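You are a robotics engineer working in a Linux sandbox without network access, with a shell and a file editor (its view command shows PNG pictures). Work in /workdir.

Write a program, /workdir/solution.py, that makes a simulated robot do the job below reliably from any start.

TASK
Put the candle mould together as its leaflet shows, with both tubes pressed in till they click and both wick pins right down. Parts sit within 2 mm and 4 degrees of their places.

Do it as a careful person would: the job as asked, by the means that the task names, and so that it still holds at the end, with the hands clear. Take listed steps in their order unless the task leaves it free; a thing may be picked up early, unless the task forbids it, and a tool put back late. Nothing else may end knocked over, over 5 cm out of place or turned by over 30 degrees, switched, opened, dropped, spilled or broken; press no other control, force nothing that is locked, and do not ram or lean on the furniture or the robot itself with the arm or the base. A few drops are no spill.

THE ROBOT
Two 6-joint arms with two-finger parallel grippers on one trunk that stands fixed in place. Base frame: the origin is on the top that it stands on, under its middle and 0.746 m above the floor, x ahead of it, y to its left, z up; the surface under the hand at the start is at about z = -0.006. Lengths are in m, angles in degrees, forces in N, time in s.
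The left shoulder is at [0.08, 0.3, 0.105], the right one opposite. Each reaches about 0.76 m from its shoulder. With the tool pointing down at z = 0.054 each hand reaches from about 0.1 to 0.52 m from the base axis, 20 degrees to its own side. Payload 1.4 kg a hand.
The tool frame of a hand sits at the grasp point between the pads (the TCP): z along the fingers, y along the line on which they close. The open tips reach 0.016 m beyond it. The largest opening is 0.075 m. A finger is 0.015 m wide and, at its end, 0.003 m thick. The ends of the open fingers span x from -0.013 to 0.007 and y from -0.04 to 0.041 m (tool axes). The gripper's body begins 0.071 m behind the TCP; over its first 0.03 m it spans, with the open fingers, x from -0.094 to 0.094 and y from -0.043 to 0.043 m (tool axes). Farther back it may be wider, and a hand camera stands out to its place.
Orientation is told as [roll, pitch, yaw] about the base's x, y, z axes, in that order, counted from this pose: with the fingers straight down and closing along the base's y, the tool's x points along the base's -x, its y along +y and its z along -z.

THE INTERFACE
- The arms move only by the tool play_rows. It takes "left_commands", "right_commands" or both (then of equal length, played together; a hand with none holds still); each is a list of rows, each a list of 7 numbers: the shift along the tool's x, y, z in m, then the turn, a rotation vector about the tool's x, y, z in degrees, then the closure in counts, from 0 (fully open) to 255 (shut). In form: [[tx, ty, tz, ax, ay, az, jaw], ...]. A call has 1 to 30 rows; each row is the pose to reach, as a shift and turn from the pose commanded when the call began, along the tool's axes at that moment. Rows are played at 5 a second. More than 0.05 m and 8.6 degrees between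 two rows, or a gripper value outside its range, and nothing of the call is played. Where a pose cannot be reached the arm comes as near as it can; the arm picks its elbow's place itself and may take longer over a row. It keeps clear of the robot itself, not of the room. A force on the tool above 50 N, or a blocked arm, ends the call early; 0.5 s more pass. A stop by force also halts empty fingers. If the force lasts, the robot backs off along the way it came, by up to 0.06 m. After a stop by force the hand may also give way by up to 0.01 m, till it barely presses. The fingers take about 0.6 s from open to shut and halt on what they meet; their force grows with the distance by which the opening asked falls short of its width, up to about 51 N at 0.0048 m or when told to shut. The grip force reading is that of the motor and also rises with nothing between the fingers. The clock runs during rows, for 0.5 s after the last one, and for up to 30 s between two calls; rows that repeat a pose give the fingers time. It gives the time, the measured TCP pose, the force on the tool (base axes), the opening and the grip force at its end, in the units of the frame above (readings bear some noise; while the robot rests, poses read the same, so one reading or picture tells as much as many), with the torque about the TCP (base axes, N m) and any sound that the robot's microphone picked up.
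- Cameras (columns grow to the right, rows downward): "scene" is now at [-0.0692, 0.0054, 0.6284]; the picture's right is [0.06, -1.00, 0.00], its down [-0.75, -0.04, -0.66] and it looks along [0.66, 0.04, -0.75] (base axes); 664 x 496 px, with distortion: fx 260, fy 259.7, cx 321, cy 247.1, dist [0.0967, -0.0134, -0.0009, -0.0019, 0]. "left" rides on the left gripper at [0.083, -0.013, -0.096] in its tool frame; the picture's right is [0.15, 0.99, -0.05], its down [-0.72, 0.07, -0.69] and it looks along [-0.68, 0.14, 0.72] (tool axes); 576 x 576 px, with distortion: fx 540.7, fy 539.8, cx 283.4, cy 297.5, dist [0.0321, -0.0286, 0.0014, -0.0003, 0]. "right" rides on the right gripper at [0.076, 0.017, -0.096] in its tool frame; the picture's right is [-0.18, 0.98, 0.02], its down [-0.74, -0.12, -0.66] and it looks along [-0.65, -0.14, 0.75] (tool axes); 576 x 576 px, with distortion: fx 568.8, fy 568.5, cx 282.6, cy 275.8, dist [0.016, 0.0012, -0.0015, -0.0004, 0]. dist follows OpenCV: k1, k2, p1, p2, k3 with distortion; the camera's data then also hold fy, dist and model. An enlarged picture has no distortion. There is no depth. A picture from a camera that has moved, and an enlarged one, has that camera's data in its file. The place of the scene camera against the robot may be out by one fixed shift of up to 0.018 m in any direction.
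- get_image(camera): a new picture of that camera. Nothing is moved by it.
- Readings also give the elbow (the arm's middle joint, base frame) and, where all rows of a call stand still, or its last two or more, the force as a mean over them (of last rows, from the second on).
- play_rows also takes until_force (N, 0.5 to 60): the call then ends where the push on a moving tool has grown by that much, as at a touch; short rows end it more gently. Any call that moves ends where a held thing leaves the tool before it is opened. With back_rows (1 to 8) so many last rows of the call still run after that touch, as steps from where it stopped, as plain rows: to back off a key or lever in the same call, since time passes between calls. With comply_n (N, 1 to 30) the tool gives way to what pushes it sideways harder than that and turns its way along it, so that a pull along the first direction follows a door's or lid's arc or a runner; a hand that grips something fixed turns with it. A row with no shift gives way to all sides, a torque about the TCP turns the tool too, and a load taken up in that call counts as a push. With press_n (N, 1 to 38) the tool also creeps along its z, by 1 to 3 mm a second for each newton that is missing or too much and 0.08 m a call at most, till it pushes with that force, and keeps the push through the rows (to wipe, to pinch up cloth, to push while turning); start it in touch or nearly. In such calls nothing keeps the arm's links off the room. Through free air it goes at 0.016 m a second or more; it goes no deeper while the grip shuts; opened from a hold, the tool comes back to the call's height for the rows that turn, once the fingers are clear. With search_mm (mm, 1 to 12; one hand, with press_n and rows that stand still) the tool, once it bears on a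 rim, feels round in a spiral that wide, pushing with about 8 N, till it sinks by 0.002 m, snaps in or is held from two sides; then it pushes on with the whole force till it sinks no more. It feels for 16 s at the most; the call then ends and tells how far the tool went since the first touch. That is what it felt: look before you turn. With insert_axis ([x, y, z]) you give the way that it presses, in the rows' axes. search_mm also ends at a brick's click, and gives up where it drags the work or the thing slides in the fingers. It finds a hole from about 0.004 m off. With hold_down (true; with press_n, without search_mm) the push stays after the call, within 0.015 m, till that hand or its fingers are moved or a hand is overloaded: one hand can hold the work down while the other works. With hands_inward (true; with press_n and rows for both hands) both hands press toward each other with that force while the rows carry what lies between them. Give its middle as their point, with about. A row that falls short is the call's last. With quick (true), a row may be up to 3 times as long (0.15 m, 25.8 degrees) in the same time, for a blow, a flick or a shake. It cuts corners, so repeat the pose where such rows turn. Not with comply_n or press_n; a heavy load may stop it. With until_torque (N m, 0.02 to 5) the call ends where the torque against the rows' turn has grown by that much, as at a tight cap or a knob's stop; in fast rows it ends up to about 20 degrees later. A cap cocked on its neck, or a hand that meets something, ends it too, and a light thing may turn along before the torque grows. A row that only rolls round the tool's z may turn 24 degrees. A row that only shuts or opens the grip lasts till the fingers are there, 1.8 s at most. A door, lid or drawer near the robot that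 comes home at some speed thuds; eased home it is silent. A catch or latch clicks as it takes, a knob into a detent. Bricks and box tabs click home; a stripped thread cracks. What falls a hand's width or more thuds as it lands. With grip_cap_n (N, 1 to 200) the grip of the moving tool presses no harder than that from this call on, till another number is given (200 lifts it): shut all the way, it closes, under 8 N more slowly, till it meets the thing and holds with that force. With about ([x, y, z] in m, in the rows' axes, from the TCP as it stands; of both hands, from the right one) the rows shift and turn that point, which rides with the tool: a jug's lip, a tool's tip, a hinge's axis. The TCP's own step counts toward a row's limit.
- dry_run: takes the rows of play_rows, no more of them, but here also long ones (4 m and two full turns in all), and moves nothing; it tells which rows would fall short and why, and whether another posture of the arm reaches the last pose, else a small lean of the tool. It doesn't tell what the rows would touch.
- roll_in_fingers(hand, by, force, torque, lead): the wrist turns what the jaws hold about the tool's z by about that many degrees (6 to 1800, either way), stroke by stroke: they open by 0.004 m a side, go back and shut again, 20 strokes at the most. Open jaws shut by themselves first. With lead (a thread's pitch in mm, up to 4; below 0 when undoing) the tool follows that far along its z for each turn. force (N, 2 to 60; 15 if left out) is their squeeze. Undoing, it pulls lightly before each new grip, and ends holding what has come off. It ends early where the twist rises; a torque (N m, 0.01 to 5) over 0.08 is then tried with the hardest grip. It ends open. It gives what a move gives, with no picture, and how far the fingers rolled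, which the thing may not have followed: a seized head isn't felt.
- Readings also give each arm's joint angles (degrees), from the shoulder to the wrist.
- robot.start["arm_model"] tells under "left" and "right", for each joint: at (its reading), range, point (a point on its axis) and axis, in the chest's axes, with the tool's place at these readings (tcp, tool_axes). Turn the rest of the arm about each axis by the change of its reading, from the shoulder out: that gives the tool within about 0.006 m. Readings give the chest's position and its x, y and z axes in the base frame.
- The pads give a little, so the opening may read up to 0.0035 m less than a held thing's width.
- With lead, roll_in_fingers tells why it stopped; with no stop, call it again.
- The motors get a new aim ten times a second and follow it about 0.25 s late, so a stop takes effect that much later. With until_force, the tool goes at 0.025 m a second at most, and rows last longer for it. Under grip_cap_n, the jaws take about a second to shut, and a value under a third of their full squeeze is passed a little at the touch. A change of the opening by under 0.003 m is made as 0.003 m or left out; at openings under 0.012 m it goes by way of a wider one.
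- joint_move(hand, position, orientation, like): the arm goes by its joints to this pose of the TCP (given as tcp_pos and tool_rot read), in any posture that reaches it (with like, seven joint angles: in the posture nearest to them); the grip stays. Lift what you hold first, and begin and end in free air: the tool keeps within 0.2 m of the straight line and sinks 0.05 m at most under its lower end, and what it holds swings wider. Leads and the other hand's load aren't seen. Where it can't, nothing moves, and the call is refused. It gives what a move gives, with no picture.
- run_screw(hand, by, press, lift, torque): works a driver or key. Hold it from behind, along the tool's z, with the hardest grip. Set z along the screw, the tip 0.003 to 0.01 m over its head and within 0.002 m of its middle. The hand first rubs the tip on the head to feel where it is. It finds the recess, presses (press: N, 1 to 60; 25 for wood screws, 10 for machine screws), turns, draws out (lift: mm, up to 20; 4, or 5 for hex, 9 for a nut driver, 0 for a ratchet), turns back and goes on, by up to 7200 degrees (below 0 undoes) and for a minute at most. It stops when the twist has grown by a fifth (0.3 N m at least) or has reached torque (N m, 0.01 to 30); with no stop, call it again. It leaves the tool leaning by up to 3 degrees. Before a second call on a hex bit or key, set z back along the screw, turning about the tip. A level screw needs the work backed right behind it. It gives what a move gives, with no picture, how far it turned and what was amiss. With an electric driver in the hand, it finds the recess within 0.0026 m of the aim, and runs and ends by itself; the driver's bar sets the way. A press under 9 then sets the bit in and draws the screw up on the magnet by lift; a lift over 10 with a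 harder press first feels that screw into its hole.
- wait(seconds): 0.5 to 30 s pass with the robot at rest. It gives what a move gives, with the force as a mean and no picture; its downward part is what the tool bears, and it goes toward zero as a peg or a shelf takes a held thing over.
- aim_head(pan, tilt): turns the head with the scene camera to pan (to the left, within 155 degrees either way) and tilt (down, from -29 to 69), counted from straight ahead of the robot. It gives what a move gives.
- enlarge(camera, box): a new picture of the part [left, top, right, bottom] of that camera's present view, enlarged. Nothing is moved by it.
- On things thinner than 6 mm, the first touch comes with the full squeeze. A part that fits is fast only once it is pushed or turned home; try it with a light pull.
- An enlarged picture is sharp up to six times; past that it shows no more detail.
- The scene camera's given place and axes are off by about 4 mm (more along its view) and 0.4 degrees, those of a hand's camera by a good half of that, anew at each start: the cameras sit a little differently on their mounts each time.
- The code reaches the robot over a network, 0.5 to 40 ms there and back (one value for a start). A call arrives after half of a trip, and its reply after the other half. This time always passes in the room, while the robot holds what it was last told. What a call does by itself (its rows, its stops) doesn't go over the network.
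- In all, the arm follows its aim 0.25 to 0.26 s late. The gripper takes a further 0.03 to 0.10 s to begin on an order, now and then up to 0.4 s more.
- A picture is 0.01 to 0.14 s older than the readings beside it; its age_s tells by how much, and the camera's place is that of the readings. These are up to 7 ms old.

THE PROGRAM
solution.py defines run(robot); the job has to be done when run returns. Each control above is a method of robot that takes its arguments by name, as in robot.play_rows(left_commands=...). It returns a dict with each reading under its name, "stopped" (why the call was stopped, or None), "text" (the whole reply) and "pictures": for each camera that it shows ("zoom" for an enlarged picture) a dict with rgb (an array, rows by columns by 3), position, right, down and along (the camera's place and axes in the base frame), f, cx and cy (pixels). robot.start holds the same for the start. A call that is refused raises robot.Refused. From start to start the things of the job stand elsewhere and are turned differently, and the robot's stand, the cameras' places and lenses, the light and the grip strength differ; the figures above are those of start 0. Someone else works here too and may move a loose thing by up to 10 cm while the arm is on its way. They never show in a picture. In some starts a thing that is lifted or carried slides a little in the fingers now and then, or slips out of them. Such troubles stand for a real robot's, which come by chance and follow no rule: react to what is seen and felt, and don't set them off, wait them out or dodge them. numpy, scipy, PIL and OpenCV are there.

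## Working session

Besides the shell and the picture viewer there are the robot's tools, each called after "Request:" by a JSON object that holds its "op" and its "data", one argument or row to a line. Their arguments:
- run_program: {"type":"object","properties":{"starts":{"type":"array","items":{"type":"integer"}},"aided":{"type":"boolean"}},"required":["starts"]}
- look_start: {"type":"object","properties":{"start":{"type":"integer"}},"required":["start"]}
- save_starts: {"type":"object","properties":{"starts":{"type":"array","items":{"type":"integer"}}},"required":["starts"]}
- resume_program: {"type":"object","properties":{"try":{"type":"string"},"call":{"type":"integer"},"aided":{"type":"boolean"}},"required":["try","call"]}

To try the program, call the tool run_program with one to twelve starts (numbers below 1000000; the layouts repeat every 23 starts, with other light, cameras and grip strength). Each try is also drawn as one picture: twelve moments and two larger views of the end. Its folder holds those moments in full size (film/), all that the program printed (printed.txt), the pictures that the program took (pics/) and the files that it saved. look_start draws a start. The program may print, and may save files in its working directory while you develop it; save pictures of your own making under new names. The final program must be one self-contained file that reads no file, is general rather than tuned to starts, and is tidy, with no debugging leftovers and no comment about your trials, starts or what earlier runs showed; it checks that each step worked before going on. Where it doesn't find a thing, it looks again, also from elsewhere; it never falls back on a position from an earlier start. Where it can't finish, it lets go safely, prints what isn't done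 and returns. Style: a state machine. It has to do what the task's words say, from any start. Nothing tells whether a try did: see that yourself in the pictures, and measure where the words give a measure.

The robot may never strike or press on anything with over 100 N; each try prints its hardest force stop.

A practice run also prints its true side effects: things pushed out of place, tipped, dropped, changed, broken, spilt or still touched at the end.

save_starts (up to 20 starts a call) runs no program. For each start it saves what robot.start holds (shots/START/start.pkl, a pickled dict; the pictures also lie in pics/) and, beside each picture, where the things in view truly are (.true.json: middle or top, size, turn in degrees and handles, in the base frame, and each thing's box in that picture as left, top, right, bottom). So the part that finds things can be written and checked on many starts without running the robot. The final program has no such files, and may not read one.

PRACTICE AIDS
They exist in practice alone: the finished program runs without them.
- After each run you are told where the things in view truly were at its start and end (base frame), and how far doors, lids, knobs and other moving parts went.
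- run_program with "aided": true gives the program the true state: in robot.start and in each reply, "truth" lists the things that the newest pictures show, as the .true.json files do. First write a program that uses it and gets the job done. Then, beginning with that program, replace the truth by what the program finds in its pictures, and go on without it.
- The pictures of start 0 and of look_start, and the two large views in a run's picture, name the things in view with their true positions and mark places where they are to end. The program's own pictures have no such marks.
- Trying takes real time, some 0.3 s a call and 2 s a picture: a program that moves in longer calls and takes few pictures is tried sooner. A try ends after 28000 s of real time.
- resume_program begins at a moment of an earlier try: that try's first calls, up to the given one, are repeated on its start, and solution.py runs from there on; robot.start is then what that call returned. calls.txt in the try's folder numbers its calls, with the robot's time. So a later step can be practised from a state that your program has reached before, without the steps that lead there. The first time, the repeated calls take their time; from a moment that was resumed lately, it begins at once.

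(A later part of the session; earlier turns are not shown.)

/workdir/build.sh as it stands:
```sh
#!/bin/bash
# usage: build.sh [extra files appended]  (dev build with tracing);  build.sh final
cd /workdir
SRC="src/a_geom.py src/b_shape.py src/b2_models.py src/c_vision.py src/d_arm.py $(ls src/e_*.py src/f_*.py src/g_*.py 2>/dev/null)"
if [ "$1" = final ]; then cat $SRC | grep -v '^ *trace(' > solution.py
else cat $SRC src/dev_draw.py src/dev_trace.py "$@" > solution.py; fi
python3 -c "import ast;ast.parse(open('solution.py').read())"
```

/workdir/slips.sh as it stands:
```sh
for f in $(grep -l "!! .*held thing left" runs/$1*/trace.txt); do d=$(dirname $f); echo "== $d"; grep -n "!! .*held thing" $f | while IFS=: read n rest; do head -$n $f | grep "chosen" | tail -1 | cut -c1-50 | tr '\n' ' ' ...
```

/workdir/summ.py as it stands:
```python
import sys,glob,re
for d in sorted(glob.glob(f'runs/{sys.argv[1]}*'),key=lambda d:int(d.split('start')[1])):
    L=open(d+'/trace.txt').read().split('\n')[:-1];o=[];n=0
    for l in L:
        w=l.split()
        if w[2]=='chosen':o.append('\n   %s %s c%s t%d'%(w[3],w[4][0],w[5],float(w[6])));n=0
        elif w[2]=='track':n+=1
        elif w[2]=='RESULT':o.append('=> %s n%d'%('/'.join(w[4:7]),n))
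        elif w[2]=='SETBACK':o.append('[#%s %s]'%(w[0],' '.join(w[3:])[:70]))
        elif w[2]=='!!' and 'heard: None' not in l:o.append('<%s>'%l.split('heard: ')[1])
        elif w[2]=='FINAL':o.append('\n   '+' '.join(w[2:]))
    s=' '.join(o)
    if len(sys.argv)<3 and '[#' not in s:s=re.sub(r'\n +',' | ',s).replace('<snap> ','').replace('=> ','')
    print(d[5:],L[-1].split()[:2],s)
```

Request:
{"op": "run_program", "data": {
  "starts": [303,307,313,320,323,207]
}}

```text
start 303: the program ran to its end; ended at 719 s after 467 calls; force stops 0; side effects: none; picture: runs/033_start303/film.png
truly, at the start (base frame, m): candle mould foot middle [0.339, 0.05, 0.01], turned -75.0 degrees; copper pouring pan middle [0.471, 0.198, 0.008], turned -92.0 degrees; wooden wick bridge middle [0.212, -0.085, 0.006], turned -12.0 degrees; wick pin middle [0.447, -0.014, 0.066], turned -103.0 degrees; wick pin middle [0.436, -0.066, 0.066], turned -103.0 degrees; tin mould tube middle [0.227, 0.136, 0.04], turned -125.0 degrees; tin mould tube middle [0.35, 0.306, 0.04], turned -83.0 degrees; blue steel anchor middle [0.39, -0.33, 0.032], turned -100.0 degrees; escape wheel middle [0.406, -0.244, 0.032], turned -100.0 degrees; small wheel middle [0.309, -0.317, 0.032], turned -100.0 degrees; minute wheel middle [0.324, -0.228, 0.032], turned -100.0 degrees; peg board middle [0.305, -0.271, 0.011], turned -100.0 degrees; great wheel middle [0.224, -0.257, 0.032], turned -100.0 degrees; clock back plate middle [0.305, -0.473, 0.052], turned -101.0 degrees; clockwork leaflet middle [0.53, -0.518, 0.124], turned -100.0 degrees; wick pin block middle [0.444, -0.038, 0.018], turned -13.0 degrees
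truly, at the end (base frame, m): candle mould foot middle [0.339, 0.05, 0.01], turned -75.0 degrees; copper pouring pan middle [0.338, 0.049, 0.102], turned 104.0 degrees; wooden wick bridge middle [0.338, 0.049, 0.109], turned -76.0 degrees; wick pin middle [0.348, 0.015, 0.076], turned -178.0 degrees; wick pin middle [0.329, 0.084, 0.076], turned -89.0 degrees; tin mould tube middle [0.348, 0.015, 0.054], turned -138.0 degrees; tin mould tube middle [0.33, 0.084, 0.054], turned -112.0 degrees; clock back plate middle [0.305, -0.473, 0.052], turned -101.0 degrees; small wheel middle [0.309, -0.317, 0.032], turned -100.0 degrees; blue steel anchor middle [0.39, -0.33, 0.032], turned -100.0 degrees; great wheel middle [0.224, -0.257, 0.032], turned -100.0 degrees; peg board middle [0.305, -0.271, 0.011], turned -100.0 degrees; minute wheel middle [0.324, -0.228, 0.032], turned -100.0 degrees; clock dial middle [0.303, -0.657, 0.002], turned -127.0 degrees; clockwork leaflet middle [0.53, -0.518, 0.124], turned -100.0 degrees; escape wheel middle [0.406, -0.244, 0.032], turned -100.0 degrees
Setback in carry: the left arm was stopped: stopped in row 6 (left hand): the held thing left the tool; the commanded pose is now the measured one
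The candle mould is put together.

start 307: the program ran to its end; ended at 730 s after 471 calls; force stops 0; side effects: none; picture: runs/033_start307/film.png
truly, at the start (base frame, m): candle mould foot middle [0.26, 0.041, 0.013], turned -100.0 degrees; copper pouring pan middle [0.439, 0.19, 0.011], turned -86.0 degrees; wooden wick bridge middle [0.193, -0.071, 0.009], turned -43.0 degrees; wick pin middle [0.374, 0.029, 0.068], turned -81.0 degrees; wick pin middle [0.384, -0.021, 0.068], turned -81.0 degrees; tin mould tube middle [0.309, 0.198, 0.042], turned -109.0 degrees; tin mould tube middle [0.332, 0.264, 0.042], turned -126.0 degrees; escape wheel middle [0.376, -0.251, 0.035], turned -108.0 degrees; blue steel anchor middle [0.349, -0.334, 0.034], turned -108.0 degrees; minute wheel middle [0.297, -0.224, 0.035], turned -108.0 degrees; small wheel middle [0.27, -0.311, 0.035], turned -108.0 degrees; peg board middle [0.272, -0.264, 0.014], turned -108.0 degrees; great wheel middle [0.194, -0.239, 0.035], turned -108.0 degrees; clockwork leaflet middle [0.48, -0.533, 0.126], turned -102.0 degrees; clock back plate middle [0.232, -0.478, 0.062], turned -110.0 degrees; wick pin block middle [0.38, 0.003, 0.02], turned 9.0 degrees
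truly, at the end (base frame, m): candle mould foot middle [0.26, 0.041, 0.013], turned -100.0 degrees; copper pouring pan middle [0.26, 0.041, 0.103], turned -99.0 degrees; wooden wick bridge middle [0.26, 0.041, 0.111], turned -99.0 degrees; wick pin middle [0.265, 0.076, 0.078], turned -137.0 degrees; wick pin middle [0.254, 0.006, 0.078], turned -16.0 degrees; tin mould tube middle [0.266, 0.076, 0.056], turned -56.0 degrees; tin mould tube middle [0.254, 0.006, 0.056], turned 154.0 degrees; clock back plate middle [0.232, -0.478, 0.062], turned -110.0 degrees; small wheel middle [0.27, -0.311, 0.035], turned -108.0 degrees; blue steel anchor middle [0.349, -0.334, 0.034], turned -108.0 degrees; clockwork leaflet middle [0.48, -0.533, 0.126], turned -102.0 degrees; peg board middle [0.272, -0.264, 0.014], turned -108.0 degrees; great wheel middle [0.194, -0.239, 0.035], turned -108.0 degrees; minute wheel middle [0.297, -0.224, 0.035], turned -108.0 degrees; escape wheel middle [0.376, -0.251, 0.035], turned -108.0 degrees; clock dial middle [0.224, -0.688, 0.004], turned -107.0 degrees
Setback in enter: the pin doesn't enter its seat
The candle mould is put together.

start 313: the program ran to its end; ended at 679 s after 433 calls; force stops 0; side effects: none; picture: runs/033_start313/film.png
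truly, at the start (base frame, m): candle mould foot middle [0.261, 0.03, 0.011], turned -94.0 degrees; copper pouring pan middle [0.424, 0.122, 0.009], turned -97.0 degrees; wooden wick bridge middle [0.164, -0.124, 0.007], turned 25.0 degrees; wick pin middle [0.418, -0.013, 0.06], turned -110.0 degrees; wick pin middle [0.402, -0.057, 0.06], turned -110.0 degrees; tin mould tube middle [0.24, 0.182, 0.036], turned -70.0 degrees; tin mould tube middle [0.299, 0.187, 0.036], turned -101.0 degrees; escape wheel middle [0.374, -0.273, 0.037], turned -101.0 degrees; blue steel anchor middle [0.356, -0.364, 0.036], turned -101.0 degrees; minute wheel middle [0.287, -0.255, 0.037], turned -101.0 degrees; small wheel middle [0.27, -0.35, 0.037], turned -101.0 degrees; peg board middle [0.266, -0.3, 0.014], turned -101.0 degrees; great wheel middle [0.18, -0.284, 0.037], turned -101.0 degrees; clockwork leaflet middle [0.487, -0.554, 0.122], turned -99.0 degrees; wick pin block middle [0.412, -0.034, 0.017], turned -20.0 degrees; clock back plate middle [0.232, -0.509, 0.06], turned -110.0 degrees
truly, at the end (base frame, m): candle mould foot middle [0.261, 0.03, 0.011], turned -94.0 degrees; copper pouring pan middle [0.261, 0.03, 0.091], turned -95.0 degrees; wooden wick bridge middle [0.261, 0.03, 0.097], turned 85.0 degrees; wick pin middle [0.258, -0.002, 0.069], turned -54.0 degrees; wick pin middle [0.264, 0.061, 0.069], turned -171.0 degrees; tin mould tube middle [0.259, -0.001, 0.049], turned -104.0 degrees; tin mould tube middle [0.263, 0.062, 0.049], turned -149.0 degrees; small wheel middle [0.27, -0.35, 0.037], turned -101.0 degrees; clock back plate middle [0.232, -0.509, 0.06], turned -110.0 degrees; blue steel anchor middle [0.356, -0.364, 0.036], turned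 -101.0 degrees; great wheel middle [0.18, -0.284, 0.037], turned -101.0 degrees; peg board middle [0.266, -0.3, 0.014], turned -101.0 degrees; minute wheel middle [0.287, -0.255, 0.037], turned -101.0 degrees; escape wheel middle [0.374, -0.273, 0.037], turned -101.0 degrees; clockwork leaflet middle [0.487, -0.554, 0.122], turned -99.0 degrees; clock dial middle [0.252, -0.707, 0.004], turned -79.0 degrees
Setback in grasp: the left hand doesn't see the tube
The candle mould is put together.

start 320: the program ran to its end; ended at 696 s after 431 calls; force stops 0; side effects: none; picture: runs/033_start320/film.png
truly, at the start (base frame, m): candle mould foot middle [0.228, 0.093, 0.007], turned -81.0 degrees; copper pouring pan middle [0.382, 0.227, 0.005], turned -57.0 degrees; wooden wick bridge middle [0.309, -0.074, 0.003], turned 9.0 degrees; wick pin middle [0.381, 0.103, 0.06], turned -122.0 degrees; wick pin middle [0.355, 0.061, 0.06], turned -122.0 degrees; tin mould tube middle [0.205, 0.28, 0.034], turned -115.0 degrees; tin mould tube middle [0.364, 0.373, 0.034], turned -61.0 degrees; small wheel middle [0.358, -0.246, 0.031], turned -84.0 degrees; blue steel anchor middle [0.442, -0.235, 0.031], turned -84.0 degrees; clock back plate middle [0.383, -0.41, 0.052], turned -79.0 degrees; peg board middle [0.342, -0.201, 0.009], turned -84.0 degrees; escape wheel middle [0.434, -0.146, 0.031], turned -84.0 degrees; minute wheel middle [0.349, -0.153, 0.031], turned -84.0 degrees; great wheel middle [0.258, -0.21, 0.031], turned -84.0 degrees; candle mould leaflet middle [0.56, 0.147, 0.123], turned -86.0 degrees; wick pin block middle [0.366, 0.083, 0.014], turned -32.0 degrees
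truly, at the end (base frame, m): candle mould foot middle [0.228, 0.093, 0.007], turned -81.0 degrees; copper pouring pan middle [0.228, 0.093, 0.093], turned -81.0 degrees; wooden wick bridge middle [0.228, 0.094, 0.1], turned -81.0 degrees; wick pin middle [0.223, 0.127, 0.069], turned 171.0 degrees; wick pin middle [0.234, 0.06, 0.069], turned 172.0 degrees; tin mould tube middle [0.223, 0.126, 0.048], turned -87.0 degrees; tin mould tube middle [0.234, 0.059, 0.048], turned -95.0 degrees; clock back plate middle [0.383, -0.41, 0.052], turned -79.0 degrees; small wheel middle [0.358, -0.246, 0.031], turned -84.0 degrees; clock dial middle [0.445, -0.569, -0.001], turned -50.0 degrees; great wheel middle [0.258, -0.21, 0.031], turned -84.0 degrees; blue steel anchor middle [0.442, -0.235, 0.031], turned -84.0 degrees; peg board middle [0.342, -0.201, 0.009], turned -84.0 degrees; minute wheel middle [0.349, -0.153, 0.031], turned -84.0 degrees; clockwork leaflet middle [0.625, -0.377, 0.123], turned -84.0 degrees; clock front plate middle [0.423, -0.735, 0.015], turned -84.0 degrees
The candle mould is put together.

start 323: the program ran to its end; ended at 693 s after 436 calls; force stops 0; side effects: none; picture: runs/033_start323/film.png
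truly, at the start (base frame, m): candle mould foot middle [0.269, 0.12, 0.01], turned -115.0 degrees; copper pouring pan middle [0.418, 0.293, 0.008], turned -85.0 degrees; wooden wick bridge middle [0.295, -0.034, 0.006], turned -6.0 degrees; wick pin middle [0.403, 0.124, 0.066], turned -49.0 degrees; wick pin middle [0.438, 0.084, 0.066], turned -49.0 degrees; tin mould tube middle [0.329, 0.242, 0.039], turned -89.0 degrees; tin mould tube middle [0.331, 0.348, 0.039], turned -78.0 degrees; small wheel middle [0.399, -0.24, 0.035], turned -83.0 degrees; blue steel anchor middle [0.489, -0.227, 0.033], turned -83.0 degrees; clock back plate middle [0.4, -0.396, 0.051], turned -83.0 degrees; peg board middle [0.38, -0.192, 0.012], turned -83.0 degrees; great wheel middle [0.29, -0.203, 0.035], turned -83.0 degrees; minute wheel middle [0.386, -0.141, 0.035], turned -83.0 degrees; escape wheel middle [0.477, -0.132, 0.035], turned -83.0 degrees; wick pin block middle [0.421, 0.106, 0.017], turned 41.0 degrees; clockwork leaflet middle [0.666, -0.364, 0.132], turned -83.0 degrees
truly, at the end (base frame, m): candle mould foot middle [0.269, 0.12, 0.01], turned -115.0 degrees; copper pouring pan middle [0.268, 0.121, 0.101], turned -115.0 degrees; wooden wick bridge middle [0.268, 0.121, 0.109], turned -115.0 degrees; wick pin middle [0.253, 0.088, 0.076], turned -60.0 degrees; wick pin middle [0.283, 0.154, 0.076], turned -43.0 degrees; tin mould tube middle [0.253, 0.087, 0.054], turned -145.0 degrees; tin mould tube middle [0.284, 0.153, 0.054], turned -103.0 degrees; clock back plate middle [0.4, -0.396, 0.051], turned -83.0 degrees; small wheel middle [0.399, -0.24, 0.035], turned -83.0 degrees; great wheel middle [0.29, -0.203, 0.035], turned -83.0 degrees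; clock dial middle [0.477, -0.568, 0.001], turned -113.0 degrees; peg board middle [0.38, -0.192, 0.012], turned -83.0 degrees; blue steel anchor middle [0.489, -0.227, 0.033], turned -83.0 degrees; minute wheel middle [0.386, -0.141, 0.035], turned -83.0 degrees; clock front plate middle [0.47, -0.725, 0.017], turned -83.0 degrees; plate rest middle [0.47, -0.725, 0.003], turned -83.0 degrees
Setback in grasp: the left hand doesn't see the bridge
The candle mould is put together.

start 207: the program ran to its end; ended at 714 s after 467 calls; force stops 0; side effects: none; picture: runs/033_start207/film.png
truly, at the start (base frame, m): candle mould foot middle [0.3, 0.073, 0.007], turned -85.0 degrees; copper pouring pan middle [0.413, 0.263, 0.005], turned -92.0 degrees; wooden wick bridge middle [0.364, -0.043, 0.003], turned 6.0 degrees; wick pin middle [0.387, 0.099, 0.056], turned -62.0 degrees; wick pin middle [0.409, 0.062, 0.056], turned -62.0 degrees; tin mould tube middle [0.295, 0.278, 0.032], turned -72.0 degrees; tin mould tube middle [0.196, 0.169, 0.032], turned -89.0 degrees; small wheel middle [0.397, -0.266, 0.034], turned -83.0 degrees; blue steel anchor middle [0.488, -0.253, 0.031], turned -83.0 degrees; peg board middle [0.378, -0.217, 0.01], turned -83.0 degrees; minute wheel middle [0.385, -0.166, 0.034], turned -83.0 degrees; great wheel middle [0.287, -0.228, 0.034], turned -83.0 degrees; clock back plate middle [0.384, -0.431, 0.058], turned -83.0 degrees; escape wheel middle [0.477, -0.157, 0.034], turned -83.0 degrees; candle mould leaflet middle [0.575, 0.206, 0.117], turned -79.0 degrees; wick pin block middle [0.399, 0.081, 0.013], turned 28.0 degrees
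truly, at the end (base frame, m): candle mould foot middle [0.3, 0.073, 0.007], turned -85.0 degrees; copper pouring pan middle [0.3, 0.072, 0.088], turned -85.0 degrees; wooden wick bridge middle [0.3, 0.072, 0.094], turned -85.0 degrees; wick pin middle [0.297, 0.104, 0.065], turned -129.0 degrees; wick pin middle [0.303, 0.041, 0.065], turned -115.0 degrees; tin mould tube middle [0.303, 0.041, 0.046], turned -111.0 degrees; tin mould tube middle [0.297, 0.105, 0.046], turned -28.0 degrees; clock back plate middle [0.384, -0.431, 0.058], turned -83.0 degrees; great wheel middle [0.287, -0.228, 0.034], turned -83.0 degrees; small wheel middle [0.397, -0.266, 0.034], turned -83.0 degrees; peg board middle [0.378, -0.217, 0.01], turned -83.0 degrees; clock dial middle [0.48, -0.603, 0.0], turned -70.0 degrees; minute wheel middle [0.385, -0.166, 0.034], turned -83.0 degrees; blue steel anchor middle [0.488, -0.253, 0.031], turned -83.0 degrees
The candle mould is put together.
```

```bash
cd /workdir; python3 summ.py 033 | cut -c1-260; bash slips.sh 033 | cut -c1-150; python3 inhand.py 33; grep -n "SETBACK" runs/033*/trace.txt | cut -c1-140
```

```text
033_start207 ['467', '946']  | tube l c2.56 t10 0.20/0.30/0.18 n6  | tube l c3.51 t10 0.19/0.32/0.07 n5  | pan l c3.97 t0 0.87/0.13/0.18 n9  | bridge l c5.06 t8 0.46/0.49/0.24 n5  | pin l c4.28 t26 0.57/-0.06/0.84 n13  | pin l c4.17 t32 0.45/-0.65/0.59 n12  | 
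033_start303 ['467', '937'] 
   tube l c2.49 t10 <snap> => 0.18/0.15/0.15 n4 
   tube l c3.35 t10 <snap> => 0.30/-0.15/0.33 n5 
   pan l c3.79 t8 [#169 the left arm was stopped: stopped in row 6 (left hand): the held thing] 
   pan l c4.15 t8 => 0.54/-0.21/0.13 n5 
   bridge l c4.38 t16 => 0.12/0.56/0.48 n7 
   pin l c4.41 t32 => 0.30/-0.57/0.15 n10 
   pin l c4.98 t38 => 0.63/-0.47/0.13 n11 
   FINAL [tube 0.19 0.15 0.14] [tube 0.31 -0.15 0.30] [pan 1.05 0.09 0.88] [bridge 0.53 0.65 0.67] [pin 0.20 -0.64 0.50] [pin 0.64 -0.47 0.13]
033_start307 ['471', '1040'] 
   tube l c2.71 t10 <snap> => 0.26/-0.30/0.23 n5 
   tube l c3.13 t10 <snap> => 0.26/-0.13/0.18 n4 
   pan l c3.92 t8 => 0.59/-0.30/0.34 n4 
   bridge l c5.16 t16 => 1.01/0.27/0.35 n11 
   pin r c4.38 t32 [#301 the pin doesn't enter its seat] => 0.36/-0.91/0.56 n16 
   pin l c4.82 t32 => 0.58/-0.53/0.39 n11 
   FINAL [tube 0.27 -0.30 0.16] [tube 0.27 -0.13 0.12] [pan 0.89 0.03 1.07] [bridge 1.08 0.49 0.94] [pin 0.85 -0.38 0.78] [pin 0.57 -0.53 0.39]
033_start313 ['433', '895'] 
   tube l c2.58 t10 [#54 the left hand doesn't see the tube] 
   tube l c2.53 t10 <snap> => 0.18/0.23/0.05 n4 
   tube l c2.78 t10 <snap> => 0.23/0.07/0.09 n4 
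   pan l c3.56 t0 => 0.45/-0.04/0.20 n6 
   bridge r c5.39 t8 => 0.33/0.52/0.36 n9 
   pin r c3.97 t26 => 0.50/-0.33/0.23 n9 
   pin l c4.01 t26 => 0.33/-0.63/0.05 n9 
   FINAL [tube 0.21 0.23 0.17] [tube 0.24 0.07 0.17] [pan 0.59 0.31 0.24] [bridge 0.63 0.80 0.30] [pin 0.23 -0.58 0.23] [pin 0.32 -0.63 0.05]
033_start320 ['431', '925']  | tube l c2.44 t10 0.07/-0.13/0.07 n4  | tube l c3.65 t10 0.17/0.11/0.19 n4  | pan l c3.76 t8 0.52/-0.09/0.18 n5  | bridge l c5.44 t0 0.93/0.34/0.54 n8  | pin l c4.14 t26 0.75/-0.62/0.29 n10  | pin l c3.99 t26 0.24/-0.83/0.38 n10  
033_start323 ['436', '888'] 
   tube l c2.49 t10 <snap> => 0.23/0.23/0.14 n4 
   tube l c3.23 t10 <snap> => 0.05/0.07/0.11 n5 
   pan l c4.24 t0 => 0.25/0.05/0.07 n4 
   bridge l c4.57 t0 [#204 the left hand doesn't see the bridge] 
   bridge l c4.43 t0 => 0.26/0.42/0.09 n5 
   pin l c4.25 t26 => 0.74/-0.46/0.24 n12 
   pin l c4.56 t26 => 0.60/-0.46/0.38 n9 
   FINAL [tube 0.25 0.23 0.09] [tube 0.06 0.07 0.16] [pan 1.13 0.23 0.58] [bridge 1.34 0.63 0.58] [pin 0.90 -0.44 0.39] [pin 0.60 -0.46 0.38]
== runs/033_start303
 156  297 chosen pan left 3.79 8.00 [0 0 88.00] [   168  315 == carry  stopped in row 6 (le 
t: 275.4 left_tcp_pos: [0.4709, 0.1992, 0.0168] right_tcp_pos: [0.2431, -0.4504, 0.273] 
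t: 279.7 left_tcp_pos: [0.4707, 0.1992, 0.1154] right_tcp_pos: [0.2431, -0.4504, 0.273] 
 182  329 confirm pan 0.87 [466.07 200.55  -0.  ] 0.00 [0.87 0.87] [0.87] [542] 
033_start207 ['pan align x-0.3 z5.2 turn-2']
033_start303 ['OUT', 'pan align x0.4 z6.3 turn-2']
033_start307 ['pan align x0.8 z5.1 turn-1', 'pin align x-2.7 z3.6 turn0']
033_start313 ['pan align x0.1 z4.4 turn-2']
033_start320 ['pan align x2.4 z2.5 turn1']
runs/033_start303/trace.txt:254: 169  317 SETBACK the left arm was stopped: stopped in row 6 (left hand): the held thing left the tool; the 
runs/033_start307/trace.txt:440: 301  633 SETBACK the pin doesn't enter its seat
runs/033_start313/trace.txt:82:  54  134 SETBACK the left hand doesn't see the tube
runs/033_start323/trace.txt:296: 204  380 SETBACK the left hand doesn't see the bridge
```

```bash
cd /workdir && cp -r src src_033 && ./build.sh && cat summ.py
```

```text
import sys,glob,re
for d in sorted(glob.glob(f'runs/{sys.argv[1]}*'),key=lambda d:int(d.split('start')[1])):
    L=open(d+'/trace.txt').read().split('\n')[:-1];o=[];n=0
    for l in L:
        w=l.split()
        if w[2]=='chosen':o.append('\n   %s %s c%s t%d'%(w[3],w[4][0],w[5],float(w[6])));n=0
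        elif w[2]=='track':n+=1
        elif w[2]=='RESULT':o.append('=> %s n%d'%('/'.join(w[4:7]),n))
        elif w[2]=='SETBACK':o.append('[#%s %s]'%(w[0],' '.join(w[3:])[:70]))
        elif w[2]=='!!' and 'heard: None' not in l:o.append('<%s>'%l.split('heard: ')[1])
        elif w[2]=='FINAL':o.append('\n   '+' '.join(w[2:]))
    s=' '.join(o)
    if len(sys.argv)<3 and '[#' not in s:s=re.sub(r'\n +',' | ',s).replace('<snap> ','').replace('=> ','')
    print(d[5:],L[-1].split()[:2],s)
```

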